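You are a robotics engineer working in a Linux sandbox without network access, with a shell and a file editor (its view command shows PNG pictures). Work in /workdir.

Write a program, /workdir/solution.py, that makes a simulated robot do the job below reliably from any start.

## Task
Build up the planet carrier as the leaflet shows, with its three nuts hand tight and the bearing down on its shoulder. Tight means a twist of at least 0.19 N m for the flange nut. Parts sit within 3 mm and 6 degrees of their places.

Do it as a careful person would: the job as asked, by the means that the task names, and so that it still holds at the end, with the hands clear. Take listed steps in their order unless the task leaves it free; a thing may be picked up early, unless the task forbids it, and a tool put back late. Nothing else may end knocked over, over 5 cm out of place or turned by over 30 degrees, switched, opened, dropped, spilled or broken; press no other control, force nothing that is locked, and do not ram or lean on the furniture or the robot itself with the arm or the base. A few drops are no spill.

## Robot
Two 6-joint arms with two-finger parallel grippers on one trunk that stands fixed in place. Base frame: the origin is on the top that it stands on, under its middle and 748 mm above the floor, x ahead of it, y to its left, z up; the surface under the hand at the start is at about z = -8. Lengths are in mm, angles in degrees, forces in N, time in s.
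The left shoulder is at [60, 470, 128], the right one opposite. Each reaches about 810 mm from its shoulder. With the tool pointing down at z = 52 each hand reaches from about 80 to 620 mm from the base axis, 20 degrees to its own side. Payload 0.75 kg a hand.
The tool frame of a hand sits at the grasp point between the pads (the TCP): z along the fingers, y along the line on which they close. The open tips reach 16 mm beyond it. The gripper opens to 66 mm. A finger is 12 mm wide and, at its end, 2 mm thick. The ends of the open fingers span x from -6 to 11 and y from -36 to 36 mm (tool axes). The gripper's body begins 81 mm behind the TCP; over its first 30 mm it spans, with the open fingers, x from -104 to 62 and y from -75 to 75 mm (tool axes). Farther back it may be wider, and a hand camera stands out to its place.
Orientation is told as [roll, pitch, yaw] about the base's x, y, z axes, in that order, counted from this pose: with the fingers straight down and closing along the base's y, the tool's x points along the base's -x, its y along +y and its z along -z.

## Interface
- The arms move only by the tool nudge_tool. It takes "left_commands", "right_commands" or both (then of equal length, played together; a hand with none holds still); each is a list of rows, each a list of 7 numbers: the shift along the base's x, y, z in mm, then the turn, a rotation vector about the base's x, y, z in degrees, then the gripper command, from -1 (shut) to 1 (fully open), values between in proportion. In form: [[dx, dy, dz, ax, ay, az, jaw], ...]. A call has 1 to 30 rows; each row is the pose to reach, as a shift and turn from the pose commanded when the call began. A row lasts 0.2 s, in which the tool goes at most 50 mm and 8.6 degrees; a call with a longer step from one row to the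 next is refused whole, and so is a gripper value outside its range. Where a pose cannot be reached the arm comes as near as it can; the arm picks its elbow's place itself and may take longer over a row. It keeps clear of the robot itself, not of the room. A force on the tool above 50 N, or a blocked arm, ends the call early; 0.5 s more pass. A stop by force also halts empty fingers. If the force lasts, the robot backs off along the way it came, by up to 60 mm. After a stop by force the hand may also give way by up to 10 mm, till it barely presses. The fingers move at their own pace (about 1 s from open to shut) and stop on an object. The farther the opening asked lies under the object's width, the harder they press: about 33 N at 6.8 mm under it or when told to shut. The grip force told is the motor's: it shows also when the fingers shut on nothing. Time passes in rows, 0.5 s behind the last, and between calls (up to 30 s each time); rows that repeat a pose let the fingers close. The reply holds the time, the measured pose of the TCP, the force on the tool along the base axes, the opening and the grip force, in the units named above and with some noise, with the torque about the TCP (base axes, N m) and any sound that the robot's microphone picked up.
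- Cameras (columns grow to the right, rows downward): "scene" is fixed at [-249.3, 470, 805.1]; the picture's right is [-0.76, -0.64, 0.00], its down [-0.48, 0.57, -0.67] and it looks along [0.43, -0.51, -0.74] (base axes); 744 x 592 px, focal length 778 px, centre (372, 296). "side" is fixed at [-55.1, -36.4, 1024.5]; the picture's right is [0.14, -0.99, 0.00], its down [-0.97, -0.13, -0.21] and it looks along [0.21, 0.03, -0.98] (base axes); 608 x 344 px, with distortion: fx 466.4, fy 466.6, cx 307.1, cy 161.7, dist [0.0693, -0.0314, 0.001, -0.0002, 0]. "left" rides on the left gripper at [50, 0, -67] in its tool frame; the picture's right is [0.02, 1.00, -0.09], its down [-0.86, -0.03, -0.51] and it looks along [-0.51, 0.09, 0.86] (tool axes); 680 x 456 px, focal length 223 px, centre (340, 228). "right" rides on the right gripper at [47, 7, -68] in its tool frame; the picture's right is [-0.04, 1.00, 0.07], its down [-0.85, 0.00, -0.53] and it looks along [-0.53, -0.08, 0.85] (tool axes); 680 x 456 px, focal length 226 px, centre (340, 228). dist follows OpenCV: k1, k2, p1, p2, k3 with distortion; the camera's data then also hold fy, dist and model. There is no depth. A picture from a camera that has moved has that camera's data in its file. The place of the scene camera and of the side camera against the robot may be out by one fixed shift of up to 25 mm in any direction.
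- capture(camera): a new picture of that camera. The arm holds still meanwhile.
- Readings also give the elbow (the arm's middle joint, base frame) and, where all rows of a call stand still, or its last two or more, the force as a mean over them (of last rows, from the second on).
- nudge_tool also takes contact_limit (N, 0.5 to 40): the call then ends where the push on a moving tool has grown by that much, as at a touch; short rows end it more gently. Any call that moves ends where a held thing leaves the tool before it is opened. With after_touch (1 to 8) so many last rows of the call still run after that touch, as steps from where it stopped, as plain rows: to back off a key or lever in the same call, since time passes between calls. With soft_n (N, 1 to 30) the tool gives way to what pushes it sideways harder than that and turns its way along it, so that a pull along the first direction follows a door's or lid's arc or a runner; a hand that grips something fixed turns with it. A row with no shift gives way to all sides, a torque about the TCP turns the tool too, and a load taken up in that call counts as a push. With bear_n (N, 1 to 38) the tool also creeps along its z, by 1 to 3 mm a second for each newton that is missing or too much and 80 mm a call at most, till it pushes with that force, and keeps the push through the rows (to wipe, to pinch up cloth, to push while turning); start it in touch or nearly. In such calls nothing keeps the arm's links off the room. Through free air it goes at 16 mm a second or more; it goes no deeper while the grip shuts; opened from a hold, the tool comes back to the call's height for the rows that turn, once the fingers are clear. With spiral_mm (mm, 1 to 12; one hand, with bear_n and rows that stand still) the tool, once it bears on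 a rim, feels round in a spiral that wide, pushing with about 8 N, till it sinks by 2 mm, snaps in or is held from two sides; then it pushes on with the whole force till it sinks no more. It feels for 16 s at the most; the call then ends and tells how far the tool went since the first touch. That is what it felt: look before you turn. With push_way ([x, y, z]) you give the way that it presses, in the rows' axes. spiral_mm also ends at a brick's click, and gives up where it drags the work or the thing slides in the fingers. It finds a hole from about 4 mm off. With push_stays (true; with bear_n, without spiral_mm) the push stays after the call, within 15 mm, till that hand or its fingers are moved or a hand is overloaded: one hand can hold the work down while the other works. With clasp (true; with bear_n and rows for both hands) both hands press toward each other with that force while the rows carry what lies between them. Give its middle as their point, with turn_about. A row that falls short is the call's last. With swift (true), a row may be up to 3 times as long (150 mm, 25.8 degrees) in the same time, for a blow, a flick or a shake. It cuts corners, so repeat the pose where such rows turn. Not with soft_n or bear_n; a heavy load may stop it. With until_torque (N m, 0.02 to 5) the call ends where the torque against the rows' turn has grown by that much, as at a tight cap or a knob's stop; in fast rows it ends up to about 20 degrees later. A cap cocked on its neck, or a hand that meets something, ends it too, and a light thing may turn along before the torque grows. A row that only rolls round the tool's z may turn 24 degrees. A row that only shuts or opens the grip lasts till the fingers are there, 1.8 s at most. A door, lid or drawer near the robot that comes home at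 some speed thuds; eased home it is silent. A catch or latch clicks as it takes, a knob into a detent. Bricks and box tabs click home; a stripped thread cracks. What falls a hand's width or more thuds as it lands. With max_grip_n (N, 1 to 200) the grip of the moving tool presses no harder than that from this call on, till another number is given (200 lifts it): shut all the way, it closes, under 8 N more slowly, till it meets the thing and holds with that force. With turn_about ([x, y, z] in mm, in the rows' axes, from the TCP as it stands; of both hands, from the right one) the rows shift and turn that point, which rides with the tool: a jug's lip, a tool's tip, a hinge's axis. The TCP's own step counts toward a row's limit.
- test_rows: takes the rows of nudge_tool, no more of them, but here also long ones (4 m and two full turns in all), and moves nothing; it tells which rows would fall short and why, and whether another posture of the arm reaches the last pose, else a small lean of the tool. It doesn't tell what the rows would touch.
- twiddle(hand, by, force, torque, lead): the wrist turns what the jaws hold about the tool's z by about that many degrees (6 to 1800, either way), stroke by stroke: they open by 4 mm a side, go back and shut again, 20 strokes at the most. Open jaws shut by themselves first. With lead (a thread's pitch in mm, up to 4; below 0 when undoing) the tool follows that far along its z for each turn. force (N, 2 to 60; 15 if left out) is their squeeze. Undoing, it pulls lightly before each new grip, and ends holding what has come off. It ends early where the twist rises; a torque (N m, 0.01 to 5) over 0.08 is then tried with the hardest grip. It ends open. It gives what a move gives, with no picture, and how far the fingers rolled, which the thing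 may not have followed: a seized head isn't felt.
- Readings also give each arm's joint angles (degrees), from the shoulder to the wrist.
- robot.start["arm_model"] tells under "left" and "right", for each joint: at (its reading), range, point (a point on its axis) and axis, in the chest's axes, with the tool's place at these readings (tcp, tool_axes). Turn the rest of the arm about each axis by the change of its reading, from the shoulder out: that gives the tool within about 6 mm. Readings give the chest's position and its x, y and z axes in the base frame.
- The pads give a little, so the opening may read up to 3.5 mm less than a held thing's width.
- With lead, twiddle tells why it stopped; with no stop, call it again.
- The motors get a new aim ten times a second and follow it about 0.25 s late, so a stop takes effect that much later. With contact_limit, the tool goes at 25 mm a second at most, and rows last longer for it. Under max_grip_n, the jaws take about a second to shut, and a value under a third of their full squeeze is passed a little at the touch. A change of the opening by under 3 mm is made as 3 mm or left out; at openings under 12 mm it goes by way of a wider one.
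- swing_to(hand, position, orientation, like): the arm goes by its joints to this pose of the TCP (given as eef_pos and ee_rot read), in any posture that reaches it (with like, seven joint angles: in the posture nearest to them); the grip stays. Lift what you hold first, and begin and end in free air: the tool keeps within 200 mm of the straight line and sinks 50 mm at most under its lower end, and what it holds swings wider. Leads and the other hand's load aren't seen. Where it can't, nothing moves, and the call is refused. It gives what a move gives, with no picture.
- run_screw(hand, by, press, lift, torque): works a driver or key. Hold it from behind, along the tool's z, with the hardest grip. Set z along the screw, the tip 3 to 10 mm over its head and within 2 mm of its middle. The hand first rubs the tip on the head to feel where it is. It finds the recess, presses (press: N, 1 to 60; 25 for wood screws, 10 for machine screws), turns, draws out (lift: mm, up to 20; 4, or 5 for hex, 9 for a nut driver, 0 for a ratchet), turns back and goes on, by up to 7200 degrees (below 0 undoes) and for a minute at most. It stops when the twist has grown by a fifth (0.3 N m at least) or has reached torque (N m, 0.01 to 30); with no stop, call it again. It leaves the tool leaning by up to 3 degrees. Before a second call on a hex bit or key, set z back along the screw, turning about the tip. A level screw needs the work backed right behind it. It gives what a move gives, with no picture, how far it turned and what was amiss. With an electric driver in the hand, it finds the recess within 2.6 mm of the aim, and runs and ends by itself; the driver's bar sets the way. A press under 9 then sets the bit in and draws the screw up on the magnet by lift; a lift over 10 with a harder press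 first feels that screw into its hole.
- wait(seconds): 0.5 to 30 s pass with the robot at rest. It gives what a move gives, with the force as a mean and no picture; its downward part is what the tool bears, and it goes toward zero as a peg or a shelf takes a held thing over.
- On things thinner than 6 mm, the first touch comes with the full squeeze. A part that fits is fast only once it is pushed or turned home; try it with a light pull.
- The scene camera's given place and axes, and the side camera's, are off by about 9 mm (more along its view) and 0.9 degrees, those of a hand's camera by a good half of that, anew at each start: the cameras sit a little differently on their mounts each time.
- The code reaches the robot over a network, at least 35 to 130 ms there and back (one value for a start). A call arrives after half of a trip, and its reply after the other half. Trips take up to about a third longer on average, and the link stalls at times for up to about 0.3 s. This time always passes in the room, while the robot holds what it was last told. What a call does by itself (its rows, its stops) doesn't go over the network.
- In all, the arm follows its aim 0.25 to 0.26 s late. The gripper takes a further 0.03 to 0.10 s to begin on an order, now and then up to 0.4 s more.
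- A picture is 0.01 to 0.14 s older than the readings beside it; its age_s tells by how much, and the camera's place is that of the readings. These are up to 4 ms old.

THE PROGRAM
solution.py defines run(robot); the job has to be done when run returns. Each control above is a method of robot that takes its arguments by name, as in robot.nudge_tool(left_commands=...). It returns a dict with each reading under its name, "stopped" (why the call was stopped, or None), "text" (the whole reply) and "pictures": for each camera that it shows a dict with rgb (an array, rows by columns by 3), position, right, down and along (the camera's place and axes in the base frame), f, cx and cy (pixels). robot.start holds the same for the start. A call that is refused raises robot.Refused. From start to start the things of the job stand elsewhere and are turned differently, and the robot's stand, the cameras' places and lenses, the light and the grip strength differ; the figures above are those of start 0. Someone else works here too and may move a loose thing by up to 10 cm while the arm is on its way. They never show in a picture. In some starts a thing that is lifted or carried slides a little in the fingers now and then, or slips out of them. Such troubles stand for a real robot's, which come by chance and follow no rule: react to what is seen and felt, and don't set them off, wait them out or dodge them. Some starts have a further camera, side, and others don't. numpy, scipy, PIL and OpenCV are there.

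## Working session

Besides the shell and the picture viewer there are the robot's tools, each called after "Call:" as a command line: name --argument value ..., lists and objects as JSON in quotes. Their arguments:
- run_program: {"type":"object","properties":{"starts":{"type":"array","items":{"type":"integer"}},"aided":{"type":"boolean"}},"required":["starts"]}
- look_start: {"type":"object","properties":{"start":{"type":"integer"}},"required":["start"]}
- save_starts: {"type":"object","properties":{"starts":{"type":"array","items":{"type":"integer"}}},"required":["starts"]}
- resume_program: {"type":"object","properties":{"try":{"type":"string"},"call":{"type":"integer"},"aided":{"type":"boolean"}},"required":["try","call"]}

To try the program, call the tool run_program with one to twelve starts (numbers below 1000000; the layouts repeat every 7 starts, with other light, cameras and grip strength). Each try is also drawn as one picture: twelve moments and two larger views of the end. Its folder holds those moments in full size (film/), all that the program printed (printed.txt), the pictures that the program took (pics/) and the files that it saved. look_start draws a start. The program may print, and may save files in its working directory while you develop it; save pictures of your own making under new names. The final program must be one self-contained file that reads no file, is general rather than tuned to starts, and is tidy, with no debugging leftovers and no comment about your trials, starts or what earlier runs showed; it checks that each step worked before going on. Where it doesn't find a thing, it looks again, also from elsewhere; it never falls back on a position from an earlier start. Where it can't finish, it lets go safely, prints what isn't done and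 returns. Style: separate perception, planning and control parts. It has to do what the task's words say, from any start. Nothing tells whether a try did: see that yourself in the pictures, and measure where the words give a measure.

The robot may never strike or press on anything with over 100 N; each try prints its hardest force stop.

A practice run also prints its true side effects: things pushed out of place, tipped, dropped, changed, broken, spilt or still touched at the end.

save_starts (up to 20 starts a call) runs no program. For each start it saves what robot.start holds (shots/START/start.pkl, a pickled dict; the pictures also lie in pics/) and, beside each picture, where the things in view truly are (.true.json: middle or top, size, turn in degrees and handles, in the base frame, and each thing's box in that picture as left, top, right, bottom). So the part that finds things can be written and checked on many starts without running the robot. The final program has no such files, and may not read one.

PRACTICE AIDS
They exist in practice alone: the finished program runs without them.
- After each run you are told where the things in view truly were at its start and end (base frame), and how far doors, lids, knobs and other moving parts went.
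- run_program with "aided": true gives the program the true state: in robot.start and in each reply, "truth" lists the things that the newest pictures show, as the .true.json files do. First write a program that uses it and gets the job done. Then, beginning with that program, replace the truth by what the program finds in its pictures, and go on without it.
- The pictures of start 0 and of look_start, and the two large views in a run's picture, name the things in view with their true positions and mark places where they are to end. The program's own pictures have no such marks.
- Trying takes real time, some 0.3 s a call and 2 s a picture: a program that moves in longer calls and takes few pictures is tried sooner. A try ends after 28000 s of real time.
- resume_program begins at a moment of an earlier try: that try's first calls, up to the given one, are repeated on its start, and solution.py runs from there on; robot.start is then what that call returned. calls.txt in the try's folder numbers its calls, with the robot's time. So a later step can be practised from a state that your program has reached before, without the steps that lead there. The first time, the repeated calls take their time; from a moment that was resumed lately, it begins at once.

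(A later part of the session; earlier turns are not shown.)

View /workdir/runs/002_start1/pics/000_scene.png

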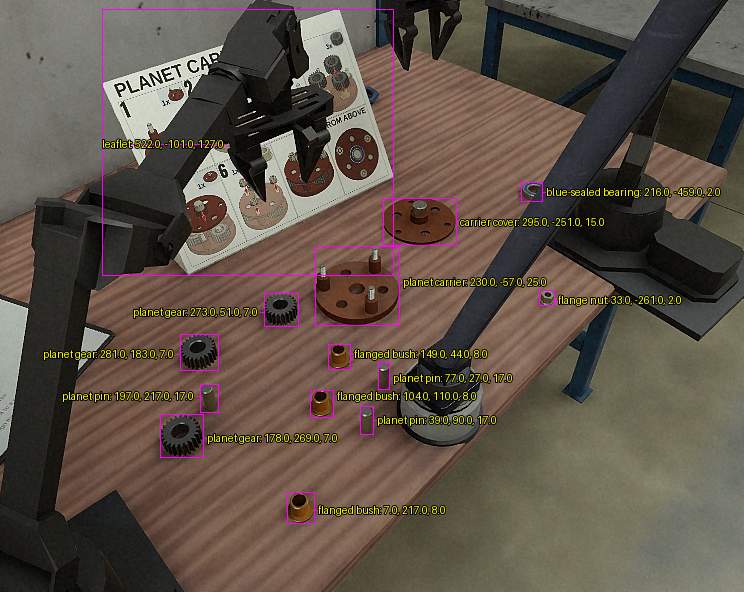

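```bash
cd /workdir && mkdir -p tmp && cat > tmp/survey.py <<'E'
import pickle,json,numpy as np,cv2,glob
for s in range(20):
    st=pickle.load(open(f'shots/{s}/start.pkl','rb'))
    th={}
    for f in glob.glob(f'shots/{s}/pics/*.true.json'):
        for t in json.load(open(f))['things']:
            th[(t['name'],tuple(t['centre']))]=t
    print('== start',s,list(st['pictures']),st['left_eef_pos'],st['right_eef_pos'],st['pictures']['scene']['position'],st['pictures']['scene']['f'], st['pictures'].get('side',{}).get('position'), st['arm_model']['left']['point'][0],st['arm_model']['right']['point'][0], st['chest position'])
    if s<14:
      for k in sorted(th):
        t=th[k];print('   ',t['name'],t['centre'],t['size'],t['yaw'],t['tilt'],t['foot_top_z'])
ims=[pickle.load(open(f'shots/{s}/start.pkl','rb'))['pictures']['scene']['rgb'] for s in range(20)]
print([i.shape for i in ims])
for n,k in enumerate([0,4,8]):
    m=np.vstack([np.hstack(ims[k:k+2]),np.hstack(ims[k+2:k+4])])
    cv2.imwrite(f'tmp/m{n}.png',m[...,::-1])
E
python3 tmp/survey.py; python3 -c "
import cv2,scipy,numpy;print(cv2.__version__,scipy.__version__,numpy.__version__)
import pkgutil;print([m.name for m in pkgutil.iter_modules() if 'site-packages' in str(m.module_finder)])"; which gcc g++ cc
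```

```text
== start 0 ['scene', 'right', 'left', 'side'] [375.9, 180.6, 205.1] [345.5, -60.0, 204.0] [-249.3  470.   805.1] 777.5 [ -55.1  -36.4 1024.5] [60.0, 470.0, -48.0] [60.0, -470.0, -48.0] [0.0, -0.2, 128.0]
    blue-sealed bearing [185.0, -370.0, -1.0] [51.0, 51.0, 13.0] -119.0 0 [-8.0, 5.0]
    carrier cover [206.0, -212.0, 13.0] [140.0, 140.0, 42.0] -66.0 0 [-8.0, 34.0]
    flange nut [17.0, -185.0, -1.0] [24.0, 24.0, 14.0] -105.0 0 [-8.0, 6.0]
    flange nut [68.0, -292.0, -1.0] [24.0, 24.0, 14.0] -85.0 0 [-8.0, 6.0]
    flange nut [71.0, -242.0, -1.0] [24.0, 24.0, 14.0] -97.0 0 [-8.0, 6.0]
    flanged bush [65.0, 132.0, 6.0] [34.0, 34.0, 26.0] -73.0 0 [-8.0, 19.0]
    flanged bush [142.0, 235.0, 6.0] [34.0, 34.0, 26.0] -108.0 0 [-8.0, 19.0]
    flanged bush [164.0, 147.0, 6.0] [34.0, 34.0, 26.0] -113.0 0 [-8.0, 19.0]
    leaflet [485.0, 49.0, 129.0] [433.0, 198.0, 273.0] -82.0 0 [-8.0, 266.0]
    planet carrier [183.0, -40.0, 25.0] [142.0, 142.0, 66.0] -130.0 0 [-8.0, 58.0]
    planet gear [240.0, 276.0, 4.0] [53.0, 53.0, 24.0] -117.0 0 [-8.0, 16.0]
    planet gear [268.0, 180.0, 4.0] [53.0, 53.0, 24.0] -90.0 0 [-8.0, 16.0]
    planet gear [272.0, 342.0, 4.0] [53.0, 53.0, 24.0] -28.0 0 [-8.0, 16.0]
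    planet pin [13.0, 131.0, 15.0] [17.0, 17.0, 46.0] -48.0 0 [-8.0, 39.0]
    planet pin [25.0, 200.0, 15.0] [17.0, 17.0, 46.0] -117.0 0 [-8.0, 39.0]
    planet pin [83.0, 243.0, 15.0] [17.0, 17.0, 46.0] -98.0 0 [-8.0, 39.0]
== start 1 ['scene', 'right', 'left', 'side'] [287.0, 12.0, 206.8] [387.9, -330.4, 235.6] [-315.2  387.3  718.2] 667.6 [   3.9  -14.  1016.6] [60.0, 470.0, -48.0] [60.0, -470.0, -48.0] [-0.0, -0.1, 128.1]
    blue-sealed bearing [216.0, -459.0, 2.0] [45.0, 45.0, 11.0] -51.0 0 [-4.0, 8.0]
    carrier cover [295.0, -251.0, 15.0] [123.0, 123.0, 37.0] -59.0 0 [-4.0, 33.0]
    flange nut [33.0, -261.0, 2.0] [21.0, 21.0, 12.0] -54.0 0 [-4.0, 9.0]
    flange nut [54.0, -96.0, 2.0] [21.0, 21.0, 12.0] -101.0 0 [-4.0, 9.0]
    flange nut [120.0, -237.0, 2.0] [21.0, 21.0, 12.0] -95.0 0 [-4.0, 9.0]
    flanged bush [7.0, 217.0, 8.0] [30.0, 30.0, 23.0] -81.0 0 [-4.0, 19.0]
    flanged bush [104.0, 110.0, 8.0] [30.0, 30.0, 23.0] -68.0 0 [-4.0, 19.0]
    flanged bush [149.0, 44.0, 8.0] [30.0, 30.0, 23.0] -101.0 0 [-4.0, 19.0]
    leaflet [522.0, -101.0, 127.0] [416.0, 191.0, 262.0] -92.0 0 [-4.0, 259.0]
    planet carrier [230.0, -57.0, 25.0] [125.0, 125.0, 58.0] -105.0 0 [-4.0, 54.0]
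    planet gear [178.0, 269.0, 7.0] [47.0, 47.0, 21.0] -17.0 0 [-4.0, 17.0]
    planet gear [273.0, 51.0, 7.0] [47.0, 47.0, 21.0] -43.0 0 [-4.0, 17.0]
    planet gear [281.0, 183.0, 7.0] [47.0, 47.0, 21.0] -81.0 0 [-4.0, 17.0]
    planet pin [39.0, 90.0, 17.0] [15.0, 15.0, 41.0] -62.0 0 [-4.0, 37.0]
    planet pin [77.0, 27.0, 17.0] [15.0, 15.0, 41.0] -42.0 0 [-4.0, 37.0]
    planet pin [197.0, 217.0, 17.0] [15.0, 15.0, 41.0] -94.0 0 [-4.0, 37.0]
== start 2 ['scene', 'right', 'left', 'side'] [350.1, 227.2, 205.6] [349.5, -33.6, 203.8] [-363.9  298.   888.6] 748.2 [-163.4 -317.9 1343.4] [60.0, 470.0, -48.0] [60.0, -470.0, -48.0] [-0.1, -0.2, 128.0]
    blue-sealed bearing [271.0, -346.0, -1.0] [47.0, 47.0, 12.0] -78.0 0 [-7.0, 5.0]
    carrier cover [205.0, -234.0, 13.0] [131.0, 131.0, 39.0] -73.0 0 [-7.0, 32.0]
    flange nut [8.0, -83.0, -1.0] [22.0, 22.0, 13.0] -34.0 0 [-7.0, 6.0]
    flange nut [24.0, -221.0, -1.0] [22.0, 22.0, 13.0] -81.0 0 [-7.0, 6.0]
    flange nut [76.0, -305.0, -1.0] [22.0, 22.0, 13.0] -127.0 0 [-7.0, 6.0]
    flanged bush [92.0, 291.0, 5.0] [32.0, 32.0, 25.0] -117.0 0 [-7.0, 18.0]
    flanged bush [113.0, 236.0, 5.0] [32.0, 32.0, 25.0] -108.0 0 [-7.0, 18.0]
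    flanged bush [128.0, 170.0, 5.0] [32.0, 32.0, 25.0] -100.0 0 [-7.0, 18.0]
    leaflet [417.0, 145.0, 117.0] [394.0, 181.0, 249.0] -72.0 0 [-7.0, 242.0]
    planet carrier [218.0, -6.0, 24.0] [133.0, 133.0, 61.0] -99.0 0 [-7.0, 54.0]
    planet gear [170.0, 266.0, 4.0] [50.0, 50.0, 22.0] -87.0 0 [-7.0, 15.0]
    planet gear [232.0, 158.0, 4.0] [50.0, 50.0, 22.0] -69.0 0 [-7.0, 15.0]
    planet gear [250.0, 384.0, 4.0] [50.0, 50.0, 22.0] -37.0 0 [-7.0, 15.0]
    planet pin [2.0, 231.0, 15.0] [16.0, 16.0, 43.0] -112.0 0 [-7.0, 36.0]
    planet pin [41.0, 150.0, 15.0] [16.0, 16.0, 43.0] -67.0 0 [-7.0, 36.0]
    planet pin [62.0, 198.0, 15.0] [16.0, 16.0, 43.0] -106.0 0 [-7.0, 36.0]
== start 3 ['scene', 'right', 'left', 'side'] [381.9, 425.5, 266.1] [287.1, 5.4, 204.9] [-538.5  493.5  633.1] 813.3 [-375.    93.1 1344.7] [60.0, 470.0, -48.0] [60.0, -470.0, -48.0] [-0.0, 0.1, 128.0]
    blue-sealed bearing [209.0, -387.0, 1.0] [44.0, 44.0, 11.0] -74.0 0 [-4.0, 7.0]
    carrier cover [188.0, -174.0, 14.0] [121.0, 121.0, 36.0] -88.0 0 [-4.0, 32.0]
    flange nut [-4.0, -199.0, 2.0] [20.0, 20.0, 12.0] -67.0 0 [-4.0, 8.0]
    flange nut [53.0, -119.0, 2.0] [20.0, 20.0, 12.0] -112.0 0 [-4.0, 8.0]
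    flange nut [55.0, -308.0, 2.0] [20.0, 20.0, 12.0] -83.0 0 [-4.0, 8.0]
    flanged bush [77.0, 130.0, 7.0] [30.0, 30.0, 23.0] -111.0 0 [-4.0, 19.0]
    flanged bush [118.0, 213.0, 7.0] [30.0, 30.0, 23.0] -64.0 0 [-4.0, 19.0]
    flanged bush [315.0, 282.0, 7.0] [30.0, 30.0, 23.0] -97.0 0 [-4.0, 19.0]
    leaflet [462.0, -23.0, 136.0] [445.0, 204.0, 281.0] -80.0 0 [-4.0, 277.0]
    planet carrier [201.0, -19.0, 24.0] [123.0, 123.0, 57.0] -67.0 0 [-4.0, 53.0]
    planet gear [236.0, 326.0, 6.0] [46.0, 46.0, 20.0] -74.0 0 [-4.0, 16.0]
    planet gear [242.0, 130.0, 6.0] [46.0, 46.0, 20.0] -89.0 0 [-4.0, 16.0]
    planet gear [277.0, 230.0, 6.0] [46.0, 46.0, 20.0] -96.0 0 [-4.0, 16.0]
    planet pin [38.0, 158.0, 16.0] [15.0, 15.0, 40.0] -100.0 0 [-4.0, 36.0]
    planet pin [87.0, 299.0, 16.0] [15.0, 15.0, 40.0] -85.0 0 [-4.0, 36.0]
    planet pin [206.0, 202.0, 16.0] [15.0, 15.0, 40.0] -106.0 0 [-4.0, 36.0]
== start 4 ['scene', 'right', 'left', 'side'] [284.0, 212.6, 292.2] [281.2, -55.6, 247.3] [521.3 432.3 839.5] 712.5 [-202.1  782.8 1103.8] [60.0, 470.0, -48.0] [60.0, -470.0, -48.0] [0.0, -0.0, 127.9]
    blue-sealed bearing [316.0, -318.0, -3.0] [45.0, 45.0, 11.0] -51.0 0 [-9.0, 2.0]
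    carrier cover [207.0, -210.0, 9.0] [124.0, 124.0, 37.0] -81.0 0 [-9.0, 28.0]
    flange nut [21.0, -229.0, -3.0] [21.0, 21.0, 12.0] -48.0 0 [-9.0, 3.0]
    flange nut [56.0, -206.0, -3.0] [21.0, 21.0, 12.0] -44.0 0 [-9.0, 3.0]
    flange nut [132.0, -88.0, -3.0] [21.0, 21.0, 12.0] -97.0 0 [-9.0, 3.0]
    flanged bush [20.0, 106.0, 3.0] [31.0, 31.0, 23.0] -58.0 0 [-9.0, 14.0]
    flanged bush [108.0, 300.0, 3.0] [31.0, 31.0, 23.0] -80.0 0 [-9.0, 14.0]
    flanged bush [166.0, 206.0, 3.0] [31.0, 31.0, 23.0] -52.0 0 [-9.0, 14.0]
    leaflet [457.0, 44.0, 132.0] [449.0, 206.0, 283.0] -98.0 0 [-9.0, 274.0]
    planet carrier [223.0, -6.0, 20.0] [126.0, 126.0, 58.0] -132.0 0 [-9.0, 49.0]
    planet gear [180.0, 371.0, 1.0] [47.0, 47.0, 21.0] -130.0 0 [-9.0, 12.0]
    planet gear [215.0, 135.0, 1.0] [47.0, 47.0, 21.0] -67.0 0 [-9.0, 12.0]
    planet gear [272.0, 273.0, 1.0] [47.0, 47.0, 21.0] -101.0 0 [-9.0, 12.0]
    planet pin [59.0, 129.0, 11.0] [15.0, 15.0, 41.0] -76.0 0 [-9.0, 32.0]
    planet pin [66.0, 188.0, 11.0] [15.0, 15.0, 41.0] -100.0 0 [-9.0, 32.0]
    planet pin [73.0, 260.0, 11.0] [15.0, 15.0, 41.0] -92.0 0 [-9.0, 32.0]
== start 5 ['scene', 'right', 'left', 'side'] [272.8, 227.1, 304.3] [284.8, -26.8, 227.5] [-329.7  651.   598.5] 764.0 [ -91.5  191.6 1020.8] [60.0, 470.0, -48.0] [60.0, -470.0, -48.0] [-0.1, -0.0, 127.9]
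    blue-sealed bearing [319.0, -336.0, 0.0] [49.0, 49.0, 13.0] -115.0 0 [-7.0, 6.0]
    carrier cover [262.0, -213.0, 14.0] [136.0, 136.0, 41.0] -49.0 0 [-7.0, 34.0]
    flange nut [29.0, -179.0, 0.0] [23.0, 23.0, 14.0] -86.0 0 [-7.0, 7.0]
    flange nut [40.0, -224.0, 0.0] [23.0, 23.0, 14.0] -92.0 0 [-7.0, 7.0]
    flange nut [85.0, -39.0, 0.0] [23.0, 23.0, 14.0] -84.0 0 [-7.0, 7.0]
    flanged bush [0.0, 213.0, 6.0] [33.0, 33.0, 26.0] -68.0 0 [-7.0, 19.0]
    flanged bush [74.0, 314.0, 6.0] [33.0, 33.0, 26.0] -44.0 0 [-7.0, 19.0]
    flanged bush [226.0, 139.0, 6.0] [33.0, 33.0, 26.0] -114.0 0 [-7.0, 19.0]
    leaflet [492.0, 93.0, 126.0] [420.0, 193.0, 265.0] -81.0 0 [-7.0, 259.0]
    planet carrier [213.0, 14.0, 25.0] [138.0, 138.0, 64.0] -95.0 0 [-7.0, 57.0]
    planet gear [178.0, 384.0, 5.0] [52.0, 52.0, 23.0] -71.0 0 [-7.0, 16.0]
    planet gear [299.0, 252.0, 5.0] [52.0, 52.0, 23.0] -86.0 0 [-7.0, 16.0]
    planet gear [300.0, 132.0, 5.0] [52.0, 52.0, 23.0] -80.0 0 [-7.0, 16.0]
    planet pin [74.0, 164.0, 16.0] [16.0, 16.0, 45.0] -116.0 0 [-7.0, 38.0]
    planet pin [74.0, 220.0, 16.0] [16.0, 16.0, 45.0] -96.0 0 [-7.0, 38.0]
    planet pin [177.0, 230.0, 16.0] [16.0, 16.0, 45.0] -98.0 0 [-7.0, 38.0]
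== start 6 ['scene', 'right', 'left', 'side'] [288.7, 206.2, 292.7] [282.1, -51.5, 205.4] [-298.7  469.4  834. ] 770.0 [   2.2  -55.9 1045.1] [60.0, 470.0, -48.0] [60.0, -470.0, -48.0] [0.1, -0.0, 128.0]
    blue-sealed bearing [191.0, -341.0, 0.0] [46.0, 46.0, 12.0] -95.0 0 [-6.0, 6.0]
    carrier cover [248.0, -206.0, 14.0] [128.0, 128.0, 38.0] -89.0 0 [-6.0, 33.0]
    flange nut [23.0, -180.0, 1.0] [22.0, 22.0, 13.0] -128.0 0 [-6.0, 7.0]
    flange nut [23.0, -129.0, 1.0] [22.0, 22.0, 13.0] -123.0 0 [-6.0, 7.0]
    flange nut [73.0, -130.0, 1.0] [22.0, 22.0, 13.0] -95.0 0 [-6.0, 7.0]
    flanged bush [112.0, 324.0, 6.0] [31.0, 31.0, 24.0] -75.0 0 [-6.0, 19.0]
    flanged bush [126.0, 262.0, 6.0] [31.0, 31.0, 24.0] -107.0 0 [-6.0, 19.0]
    flanged bush [188.0, 120.0, 6.0] [31.0, 31.0, 24.0] -78.0 0 [-6.0, 19.0]
    leaflet [453.0, 61.0, 135.0] [445.0, 204.0, 281.0] -93.0 0 [-6.0, 275.0]
    planet carrier [175.0, -30.0, 24.0] [130.0, 130.0, 60.0] -74.0 0 [-6.0, 54.0]
    planet gear [270.0, 146.0, 5.0] [49.0, 49.0, 22.0] -85.0 0 [-6.0, 16.0]
    planet gear [270.0, 254.0, 5.0] [49.0, 49.0, 22.0] -109.0 0 [-6.0, 16.0]
    planet gear [319.0, 343.0, 5.0] [49.0, 49.0, 22.0] -48.0 0 [-6.0, 16.0]
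    planet pin [18.0, 145.0, 16.0] [16.0, 16.0, 42.0] -72.0 0 [-6.0, 37.0]
    planet pin [72.0, 182.0, 16.0] [16.0, 16.0, 42.0] -97.0 0 [-6.0, 37.0]
    planet pin [93.0, 219.0, 16.0] [16.0, 16.0, 42.0] -135.0 0 [-6.0, 37.0]
== start 7 ['scene', 'right', 'left', 'side'] [296.4, 194.0, 282.1] [344.1, -67.2, 203.9] [  15.3 -600.7  800.3] 618.9 [-389.7   35.3 1288.3] [60.0, 470.0, -48.0] [60.0, -470.0, -48.0] [0.0, -0.1, 128.1]
    blue-sealed bearing [185.0, -370.0, -1.0] [51.0, 51.0, 13.0] -119.0 0 [-8.0, 5.0]
    carrier cover [206.0, -212.0, 13.0] [140.0, 140.0, 42.0] -66.0 0 [-8.0, 34.0]
    flange nut [17.0, -185.0, -1.0] [24.0, 24.0, 14.0] -105.0 0 [-8.0, 6.0]
    flange nut [68.0, -292.0, -1.0] [24.0, 24.0, 14.0] -85.0 0 [-8.0, 6.0]
    flange nut [71.0, -242.0, -1.0] [24.0, 24.0, 14.0] -97.0 0 [-8.0, 6.0]
    flanged bush [65.0, 132.0, 6.0] [34.0, 34.0, 26.0] -73.0 0 [-8.0, 19.0]
    flanged bush [142.0, 235.0, 6.0] [34.0, 34.0, 26.0] -108.0 0 [-8.0, 19.0]
    flanged bush [164.0, 147.0, 6.0] [34.0, 34.0, 26.0] -113.0 0 [-8.0, 19.0]
    leaflet [485.0, 49.0, 129.0] [433.0, 198.0, 273.0] -82.0 0 [-8.0, 266.0]
    planet carrier [183.0, -40.0, 25.0] [142.0, 142.0, 66.0] -130.0 0 [-8.0, 58.0]
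    planet gear [240.0, 276.0, 4.0] [53.0, 53.0, 24.0] -117.0 0 [-8.0, 16.0]
    planet gear [268.0, 180.0, 4.0] [53.0, 53.0, 24.0] -90.0 0 [-8.0, 16.0]
    planet gear [272.0, 342.0, 4.0] [53.0, 53.0, 24.0] -28.0 0 [-8.0, 16.0]
    planet pin [13.0, 131.0, 15.0] [17.0, 17.0, 46.0] -48.0 0 [-8.0, 39.0]
    planet pin [25.0, 200.0, 15.0] [17.0, 17.0, 46.0] -117.0 0 [-8.0, 39.0]
    planet pin [83.0, 243.0, 15.0] [17.0, 17.0, 46.0] -98.0 0 [-8.0, 39.0]
== start 8 ['scene', 'right', 'left', 'side'] [347.1, 59.2, 206.6] [375.6, -342.9, 230.0] [-146.6  328.9  860.5] 627.5 [ 129.9 -235.5 1019.3] [60.0, 470.0, -48.0] [60.0, -470.0, -48.0] [-0.0, -0.2, 128.0]
    blue-sealed bearing [216.0, -459.0, 2.0] [45.0, 45.0, 11.0] -51.0 0 [-4.0, 8.0]
    carrier cover [295.0, -251.0, 15.0] [123.0, 123.0, 37.0] -59.0 0 [-4.0, 33.0]
    flange nut [33.0, -261.0, 2.0] [21.0, 21.0, 12.0] -54.0 0 [-4.0, 9.0]
    flange nut [54.0, -96.0, 2.0] [21.0, 21.0, 12.0] -101.0 0 [-4.0, 9.0]
    flange nut [120.0, -237.0, 2.0] [21.0, 21.0, 12.0] -95.0 0 [-4.0, 9.0]
    flanged bush [7.0, 217.0, 8.0] [30.0, 30.0, 23.0] -81.0 0 [-4.0, 19.0]
    flanged bush [104.0, 110.0, 8.0] [30.0, 30.0, 23.0] -68.0 0 [-4.0, 19.0]
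    flanged bush [149.0, 44.0, 8.0] [30.0, 30.0, 23.0] -101.0 0 [-4.0, 19.0]
    leaflet [522.0, -101.0, 127.0] [416.0, 191.0, 262.0] -92.0 0 [-4.0, 259.0]
    planet carrier [230.0, -57.0, 25.0] [125.0, 125.0, 58.0] -105.0 0 [-4.0, 54.0]
    planet gear [178.0, 269.0, 7.0] [47.0, 47.0, 21.0] -17.0 0 [-4.0, 17.0]
    planet gear [273.0, 51.0, 7.0] [47.0, 47.0, 21.0] -43.0 0 [-4.0, 17.0]
    planet gear [281.0, 183.0, 7.0] [47.0, 47.0, 21.0] -81.0 0 [-4.0, 17.0]
    planet pin [39.0, 90.0, 17.0] [15.0, 15.0, 41.0] -62.0 0 [-4.0, 37.0]
    planet pin [77.0, 27.0, 17.0] [15.0, 15.0, 41.0] -42.0 0 [-4.0, 37.0]
    planet pin [197.0, 217.0, 17.0] [15.0, 15.0, 41.0] -94.0 0 [-4.0, 37.0]
== start 9 ['scene', 'right', 'left', 'side'] [383.9, 330.4, 245.3] [348.6, -41.2, 203.4] [-138.7 -491.8  856.4] 643.7 [-350.4   44.6 1318.7] [60.0, 470.0, -48.0] [60.0, -470.0, -48.0] [0.1, -0.1, 128.1]
    blue-sealed bearing [270.0, -346.0, -1.0] [47.0, 47.0, 12.0] -78.0 0 [-7.0, 5.0]
    carrier cover [205.0, -234.0, 13.0] [131.0, 131.0, 39.0] -73.0 0 [-7.0, 32.0]
    flange nut [8.0, -83.0, -1.0] [22.0, 22.0, 13.0] -34.0 0 [-7.0, 6.0]
    flange nut [24.0, -221.0, -1.0] [22.0, 22.0, 13.0] -81.0 0 [-7.0, 6.0]
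    flange nut [76.0, -305.0, -1.0] [22.0, 22.0, 13.0] -127.0 0 [-7.0, 6.0]
    flanged bush [92.0, 291.0, 5.0] [32.0, 32.0, 25.0] -117.0 0 [-7.0, 18.0]
    flanged bush [113.0, 236.0, 5.0] [32.0, 32.0, 25.0] -108.0 0 [-7.0, 18.0]
    flanged bush [128.0, 170.0, 5.0] [32.0, 32.0, 25.0] -100.0 0 [-7.0, 18.0]
    leaflet [417.0, 145.0, 117.0] [394.0, 181.0, 249.0] -72.0 0 [-7.0, 242.0]
    planet carrier [218.0, -7.0, 24.0] [133.0, 133.0, 61.0] -99.0 0 [-7.0, 54.0]
    planet gear [170.0, 266.0, 4.0] [50.0, 50.0, 22.0] -87.0 0 [-7.0, 15.0]
    planet gear [232.0, 158.0, 4.0] [50.0, 50.0, 22.0] -69.0 0 [-7.0, 15.0]
    planet gear [250.0, 384.0, 4.0] [50.0, 50.0, 22.0] -37.0 0 [-7.0, 15.0]
    planet pin [2.0, 231.0, 15.0] [16.0, 16.0, 43.0] -112.0 0 [-7.0, 36.0]
    planet pin [41.0, 150.0, 15.0] [16.0, 16.0, 43.0] -67.0 0 [-7.0, 36.0]
    planet pin [62.0, 198.0, 15.0] [16.0, 16.0, 43.0] -106.0 0 [-7.0, 36.0]
== start 10 ['scene', 'right', 'left', 'side'] [375.1, 335.7, 229.5] [286.5, -15.3, 205.1] [-312.1  562.7  695.7] 808.6 [-363.1  158.  1301.5] [60.0, 470.0, -48.0] [60.0, -470.0, -48.0] [0.0, -0.0, 128.0]
    blue-sealed bearing [209.0, -387.0, 1.0] [44.0, 44.0, 11.0] -74.0 0 [-4.0, 7.0]
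    carrier cover [188.0, -174.0, 14.0] [121.0, 121.0, 36.0] -88.0 0 [-4.0, 32.0]
    flange nut [-4.0, -199.0, 2.0] [20.0, 20.0, 12.0] -66.0 0 [-4.0, 8.0]
    flange nut [53.0, -119.0, 2.0] [20.0, 20.0, 12.0] -112.0 0 [-4.0, 8.0]
    flange nut [55.0, -308.0, 2.0] [20.0, 20.0, 12.0] -83.0 0 [-4.0, 8.0]
    flanged bush [77.0, 130.0, 7.0] [30.0, 30.0, 23.0] -111.0 0 [-4.0, 19.0]
    flanged bush [118.0, 213.0, 7.0] [30.0, 30.0, 23.0] -64.0 0 [-4.0, 19.0]
    flanged bush [315.0, 282.0, 7.0] [30.0, 30.0, 23.0] -97.0 0 [-4.0, 19.0]
    leaflet [462.0, -23.0, 136.0] [445.0, 204.0, 281.0] -80.0 0 [-4.0, 277.0]
    planet carrier [201.0, -19.0, 24.0] [123.0, 123.0, 57.0] -67.0 0 [-4.0, 53.0]
    planet gear [236.0, 326.0, 6.0] [46.0, 46.0, 20.0] -74.0 0 [-4.0, 16.0]
    planet gear [242.0, 130.0, 6.0] [46.0, 46.0, 20.0] -89.0 0 [-4.0, 16.0]
    planet gear [277.0, 230.0, 6.0] [46.0, 46.0, 20.0] -96.0 0 [-4.0, 16.0]
    planet pin [38.0, 158.0, 16.0] [15.0, 15.0, 40.0] -100.0 0 [-4.0, 36.0]
    planet pin [86.0, 299.0, 16.0] [15.0, 15.0, 40.0] -85.0 0 [-4.0, 36.0]
    planet pin [206.0, 202.0, 16.0] [15.0, 15.0, 40.0] -106.0 0 [-4.0, 36.0]
== start 11 ['scene', 'right', 'left', 'side'] [291.6, 201.9, 312.6] [339.1, -87.0, 201.7] [-274.8 -342.   894.2] 722.6 [-97.9 309.9 991.4] [60.0, 470.0, -48.0] [60.0, -470.0, -48.0] [-0.0, 0.1, 128.1]
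    blue-sealed bearing [316.0, -317.0, -3.0] [45.0, 45.0, 11.0] -51.0 0 [-9.0, 2.0]
    carrier cover [207.0, -210.0, 9.0] [124.0, 124.0, 37.0] -81.0 0 [-9.0, 28.0]
    flange nut [21.0, -229.0, -3.0] [21.0, 21.0, 12.0] -48.0 0 [-9.0, 3.0]
    flange nut [56.0, -206.0, -3.0] [21.0, 21.0, 12.0] -44.0 0 [-9.0, 3.0]
    flange nut [132.0, -88.0, -3.0] [21.0, 21.0, 12.0] -97.0 0 [-9.0, 3.0]
    flanged bush [20.0, 106.0, 3.0] [31.0, 31.0, 23.0] -58.0 0 [-9.0, 14.0]
    flanged bush [108.0, 301.0, 3.0] [31.0, 31.0, 23.0] -80.0 0 [-9.0, 14.0]
    flanged bush [166.0, 206.0, 3.0] [31.0, 31.0, 23.0] -52.0 0 [-9.0, 14.0]
    leaflet [457.0, 44.0, 132.0] [449.0, 206.0, 283.0] -98.0 0 [-9.0, 274.0]
    planet carrier [223.0, -6.0, 20.0] [126.0, 126.0, 58.0] -132.0 0 [-9.0, 49.0]
    planet gear [180.0, 371.0, 1.0] [47.0, 47.0, 21.0] -130.0 0 [-9.0, 12.0]
    planet gear [215.0, 135.0, 1.0] [47.0, 47.0, 21.0] -67.0 0 [-9.0, 12.0]
    planet gear [272.0, 273.0, 1.0] [47.0, 47.0, 21.0] -101.0 0 [-9.0, 12.0]
    planet pin [59.0, 129.0, 11.0] [15.0, 15.0, 41.0] -76.0 0 [-9.0, 32.0]
    planet pin [66.0, 188.0, 11.0] [15.0, 15.0, 41.0] -100.0 0 [-9.0, 32.0]
    planet pin [73.0, 260.0, 11.0] [15.0, 15.0, 41.0] -92.0 0 [-9.0, 32.0]
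== start 12 ['scene', 'right', 'left', 'side'] [358.6, 356.2, 269.8] [347.7, -42.9, 204.6] [-435.5  415.   739.8] 747.0 [ -46.7  109.4 1044.3] [60.0, 470.0, -48.0] [60.0, -470.0, -48.0] [0.0, 0.0, 128.0]
    blue-sealed bearing [319.0, -336.0, 0.0] [49.0, 49.0, 13.0] -115.0 0 [-7.0, 6.0]
    carrier cover [262.0, -213.0, 14.0] [136.0, 136.0, 41.0] -49.0 0 [-7.0, 34.0]
    flange nut [29.0, -179.0, 0.0] [23.0, 23.0, 14.0] -86.0 0 [-7.0, 7.0]
    flange nut [40.0, -224.0, 0.0] [23.0, 23.0, 14.0] -92.0 0 [-7.0, 7.0]
    flange nut [85.0, -39.0, 0.0] [23.0, 23.0, 14.0] -84.0 0 [-7.0, 7.0]
    flanged bush [0.0, 213.0, 6.0] [33.0, 33.0, 26.0] -68.0 0 [-7.0, 19.0]
    flanged bush [74.0, 314.0, 6.0] [33.0, 33.0, 26.0] -44.0 0 [-7.0, 19.0]
    flanged bush [226.0, 139.0, 6.0] [33.0, 33.0, 26.0] -114.0 0 [-7.0, 19.0]
    leaflet [492.0, 93.0, 126.0] [420.0, 193.0, 265.0] -81.0 0 [-7.0, 259.0]
    planet carrier [213.0, 14.0, 25.0] [138.0, 138.0, 64.0] -95.0 0 [-7.0, 57.0]
    planet gear [178.0, 384.0, 5.0] [52.0, 52.0, 23.0] -71.0 0 [-7.0, 16.0]
    planet gear [299.0, 252.0, 5.0] [52.0, 52.0, 23.0] -86.0 0 [-7.0, 16.0]
    planet gear [300.0, 132.0, 5.0] [52.0, 52.0, 23.0] -80.0 0 [-7.0, 16.0]
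    planet pin [74.0, 164.0, 16.0] [16.0, 16.0, 45.0] -116.0 0 [-7.0, 38.0]
    planet pin [74.0, 220.0, 16.0] [16.0, 16.0, 45.0] -96.0 0 [-7.0, 38.0]
    planet pin [177.0, 230.0, 16.0] [16.0, 16.0, 45.0] -98.0 0 [-7.0, 38.0]
== start 13 ['scene', 'right', 'left', 'side'] [280.6, 217.0, 309.4] [346.4, -58.4, 204.7] [-280.9 -427.   849.3] 761.8 [-199.3  219.   986.6] [60.0, 470.0, -48.0] [60.0, -470.0, -48.0] [-0.0, -0.1, 127.9]
    blue-sealed bearing [191.0, -341.0, 0.0] [46.0, 46.0, 12.0] -95.0 0 [-6.0, 6.0]
    carrier cover [248.0, -206.0, 14.0] [128.0, 128.0, 38.0] -89.0 0 [-6.0, 33.0]
    flange nut [23.0, -180.0, 1.0] [22.0, 22.0, 13.0] -128.0 0 [-6.0, 7.0]
    flange nut [23.0, -129.0, 1.0] [22.0, 22.0, 13.0] -123.0 0 [-6.0, 7.0]
    flange nut [73.0, -130.0, 1.0] [22.0, 22.0, 13.0] -95.0 0 [-6.0, 7.0]
    flanged bush [112.0, 324.0, 6.0] [31.0, 31.0, 24.0] -75.0 0 [-6.0, 19.0]
    flanged bush [126.0, 262.0, 6.0] [31.0, 31.0, 24.0] -107.0 0 [-6.0, 19.0]
    flanged bush [188.0, 120.0, 6.0] [31.0, 31.0, 24.0] -78.0 0 [-6.0, 19.0]
    leaflet [453.0, 61.0, 135.0] [445.0, 204.0, 281.0] -93.0 0 [-6.0, 275.0]
    planet carrier [175.0, -30.0, 24.0] [130.0, 130.0, 60.0] -74.0 0 [-6.0, 54.0]
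    planet gear [270.0, 146.0, 5.0] [49.0, 49.0, 22.0] -85.0 0 [-6.0, 16.0]
    planet gear [270.0, 254.0, 5.0] [49.0, 49.0, 22.0] -109.0 0 [-6.0, 16.0]
    planet gear [319.0, 343.0, 5.0] [49.0, 49.0, 22.0] -48.0 0 [-6.0, 16.0]
    planet pin [18.0, 145.0, 16.0] [16.0, 16.0, 42.0] -72.0 0 [-6.0, 37.0]
    planet pin [72.0, 182.0, 16.0] [16.0, 16.0, 42.0] -97.0 0 [-6.0, 37.0]
    planet pin [93.0, 219.0, 16.0] [16.0, 16.0, 42.0] -135.0 0 [-6.0, 37.0]
== start 14 ['scene', 'right', 'left', 'side'] [316.3, 158.3, 265.8] [341.6, -78.0, 204.3] [-359.7  525.9  678.8] 813.3 [ -60.2 -173.8 1008.6] [60.0, 470.0, -48.0] [60.0, -470.0, -48.0] [-0.0, -0.0, 128.0]
== start 15 ['scene', 'right', 'left', 'side'] [350.9, 30.2, 206.2] [383.1, -326.0, 208.6] [-387.9  763.   835.2] 813.3 [  11.6 -112.1 1022.2] [60.0, 470.0, -48.0] [60.0, -470.0, -48.0] [-0.1, -0.1, 127.8]
== start 16 ['scene', 'right', 'left', 'side'] [442.4, 360.3, 205.5] [345.6, -61.6, 204.3] [ -41.8 -508.7  873.2] 645.3 [-111.    74.9 1027.8] [60.0, 470.0, -48.0] [60.0, -470.0, -48.0] [0.1, 0.0, 128.2]
== start 17 ['scene', 'right', 'left', 'side'] [417.2, 380.8, 232.9] [287.2, 10.5, 205.0] [-468.5  400.1  774. ] 727.5 [-170.7 -266.5 1378.2] [60.0, 470.0, -48.0] [60.0, -470.0, -48.0] [0.0, -0.0, 128.2]
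== start 18 ['scene', 'right', 'left', 'side'] [293.9, 198.1, 293.4] [338.7, -89.1, 201.4] [-122.1  591.3  819.4] 729.9 [-147.4 -184.9 1003. ] [60.0, 470.0, -48.0] [60.0, -470.0, -48.0] [-0.0, -0.0, 128.1]
== start 19 ['scene', 'right', 'left', 'side'] [443.5, 333.8, 206.1] [283.0, -44.1, 244.2] [-124.5  478.5  866.6] 650.2 [  23.4 -276.8  993. ] [60.0, 470.0, -48.0] [60.0, -470.0, -48.0] [-0.2, 0.1, 127.8]
[(592, 744, 3), (592, 744, 3), (592, 744, 3), (592, 744, 3), (592, 744, 3), (592, 744, 3), (592, 744, 3), (592, 744, 3), (592, 744, 3), (592, 744, 3), (592, 744, 3), (592, 744, 3), (592, 744, 3), (592, 744, 3), (592, 744, 3), (592, 744, 3), (592, 744, 3), (592, 744, 3), (592, 744, 3), (592, 744, 3)]
4.12.0 1.16.1 2.3.5
['OpenGL', 'PIL', 'absl', 'etils', 'fsspec', 'glfw', 'importlib_resources', 'mujoco', 'numpy', 'scipy', 'typing_extensions', 'zipp']which: no gcc in (/usr/local/sbin:/usr/local/bin:/usr/sbin:/usr/bin:/sbin:/bin)
which: no g++ in (/usr/local/sbin:/usr/local/bin:/usr/sbin:/usr/bin:/sbin:/bin)
which: no cc in (/usr/local/sbin:/usr/local/bin:/usr/sbin:/usr/bin:/sbin:/bin)
```

View /workdir/tmp/m0.png

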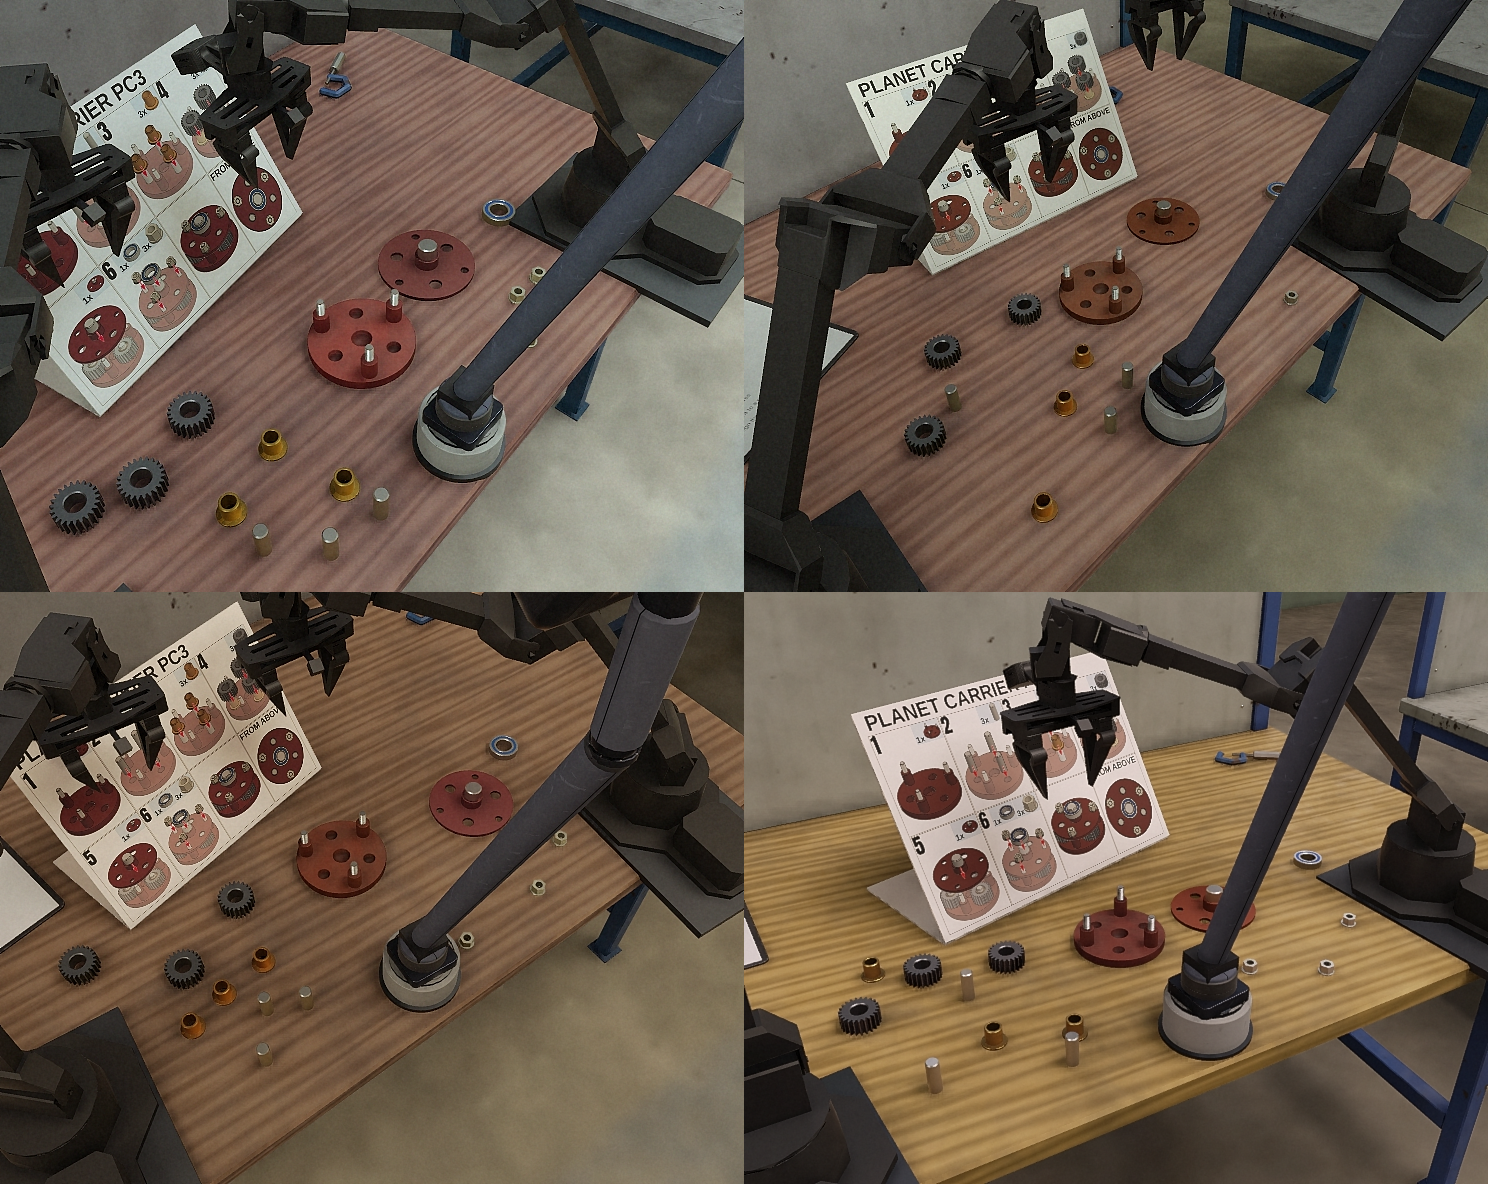

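View /workdir/tmp/m1.png

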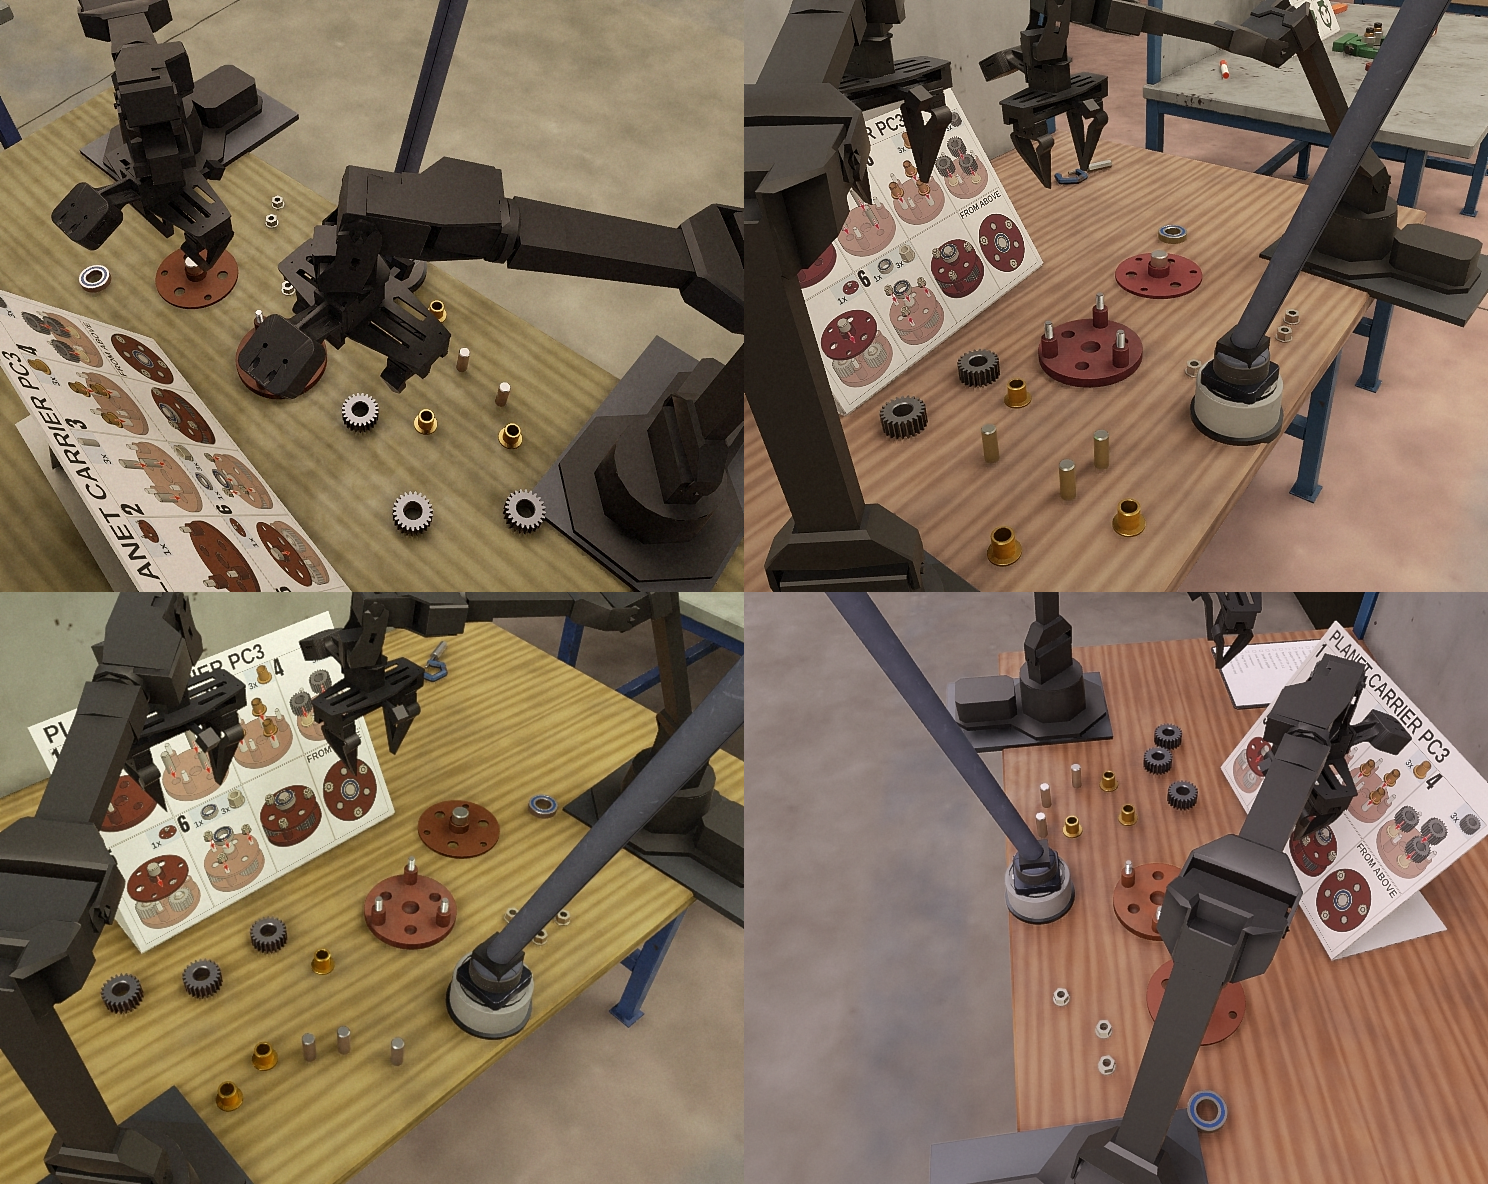

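```bash
cd /workdir && mkdir -p dev && cat > dev/xbase.py <<'E'
import numpy as np, pickle, time, os
from scipy.spatial.transform import Rotation as Rot
R0=np.diag([-1.,1,-1])
def rpy(r): return Rot.from_euler('xyz',r,degrees=True).as_matrix()@R0
LOG=[]
class X:
    def __init__(s,robot):
        s.r=robot; s.last=robot.start; s.jaw={h:(1. if robot.start[h+'_opening']>60 else -1.) for h in('left','right')}; s.n=0
        LOG.append(('start',None,s.strip(robot.start)))
    def strip(s,r):
        d={k:v for k,v in r.items() if k!='pictures'}
        d['pictures']={c:dict(p) for c,p in (r.get('pictures') or {}).items()}
        return d
    def call(s,name,tag=None,**k):
        t=time.time(); r=getattr(s.r,name)(**k); s.n+=1
        if 'left_eef_pos' in r: s.last=r
        d=s.strip(r); d['tag']=tag; d['wall']=time.time()-t
        LOG.append((name,k,d)); return r
    def pose(s,h): return np.array(s.last[h+'_eef_pos']),rpy(s.last[h+'_ee_rot'])
    def show(s,h,t=''):
        l=s.last; print(s.n,t,'t',l['time_s'],l[h+'_eef_pos'],l[h+'_ee_rot'],'F',l[h+'_ft_force'],'T',l[h+'_torque'],'o',l[h+'_opening'],l[h+'_grasp_force'],'q',l[h+'_joint angles'],l['stopped'])
    def rel(s,h,d,w=(0,0,0),hold=0,step=40,**k):
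        d=np.array(d,float);w=np.array(w,float)
        n=int(max(1,np.ceil(np.linalg.norm(d)/step),np.ceil(np.linalg.norm(w)/8)))
        rows=[[*(d*i/n),*(w*i/n),s.jaw[h]] for i in list(range(1,n+1))+[n]*hold]
        return s.call('nudge_tool',**{h+'_commands':[[float(v) for v in r] for r in rows]},**k)
    def go(s,h,p,r,it=2,v=True,**k):
        R=rpy(r) if np.shape(r)==(3,) else r
        for i in range(it):
            p0,Rr=s.pose(h)
            s.rel(h,np.array(p)-p0,Rot.from_matrix(R@Rr.T).as_rotvec(degrees=True),**k)
            if v: s.show(h,f'go {np.round(p,1)}')
    def grip(s,h,j,**k):
        s.jaw[h]=j; s.rel(h,[0,0,0],hold=1,**k); s.show(h,'grip')
    def cap(s,c,tag=None): return s.call('capture',tag=tag,camera=c)
    def save(s): pickle.dump(LOG,open('log.pkl','wb'))
E
cat > dev/e1.py <<'E'
def run(robot):
    x=X(robot)
    print(os.getcwd(), [m for m in dir(robot) if not m.startswith('_')])
    try:
        print(list(robot.start))
        x.go('left',[230,230,230],[0,0,0],it=3); print(x.last['text']); print(list(x.last), list(x.last['pictures']))
        x.go('right',[230,-230,230],[0,0,0],it=3)
        r=x.cap('left'); print(r['text']); print(list(r)); print(r.get('truth'))
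        x.cap('right'); x.cap('scene')
        x.go('left',[200,100,200],[0,-30,0]); x.cap('left')
        x.go('left',[150,230,200],[0,30,0]); x.cap('left')
        x.go('right',[150,-230,200],[0,30,0]); x.cap('right')
        x.cap('scene')
        x.go('left',[150,230,200],[0,0,-60]); x.cap('left')
        x.go('left',[183,-10,120],[0,0,-70]); x.cap('left')
        x.grip('left',0.); x.cap('left')
        x.grip('left',-1.); x.cap('left'); x.cap('scene')
        x.grip('left',1.)
        for d in [1,1,1,1,1,-1,-1,-1,-1,-1,-1,-1,-1]:
            x.rel('left',[d,0,0]); x.show('left',f'dx {d}')
        for d in [1,1,1,1,1,-1,-1,-1,-1,-1,-1,-1,-1]:
            x.rel('left',[0,d,0]); x.show('left',f'dy {d}')
        for d in [1,1,1,1,1,-1,-1,-1,-1,-1,-1,-1,-1]:
            x.rel('left',[0,0,d]); x.show('left',f'dz {d}')
        x.go('right',[206,-212,100],[0,0,60]); x.cap('right')
        x.go('right',[71,-242,60],[0,0,60]); x.cap('right')
        print([ (n,round(d['wall'],2)) for n,k,d in LOG[1:]])
    finally: x.save()
E
cat dev/xbase.py dev/e1.py > solution.py
```

```text
(no output)
```

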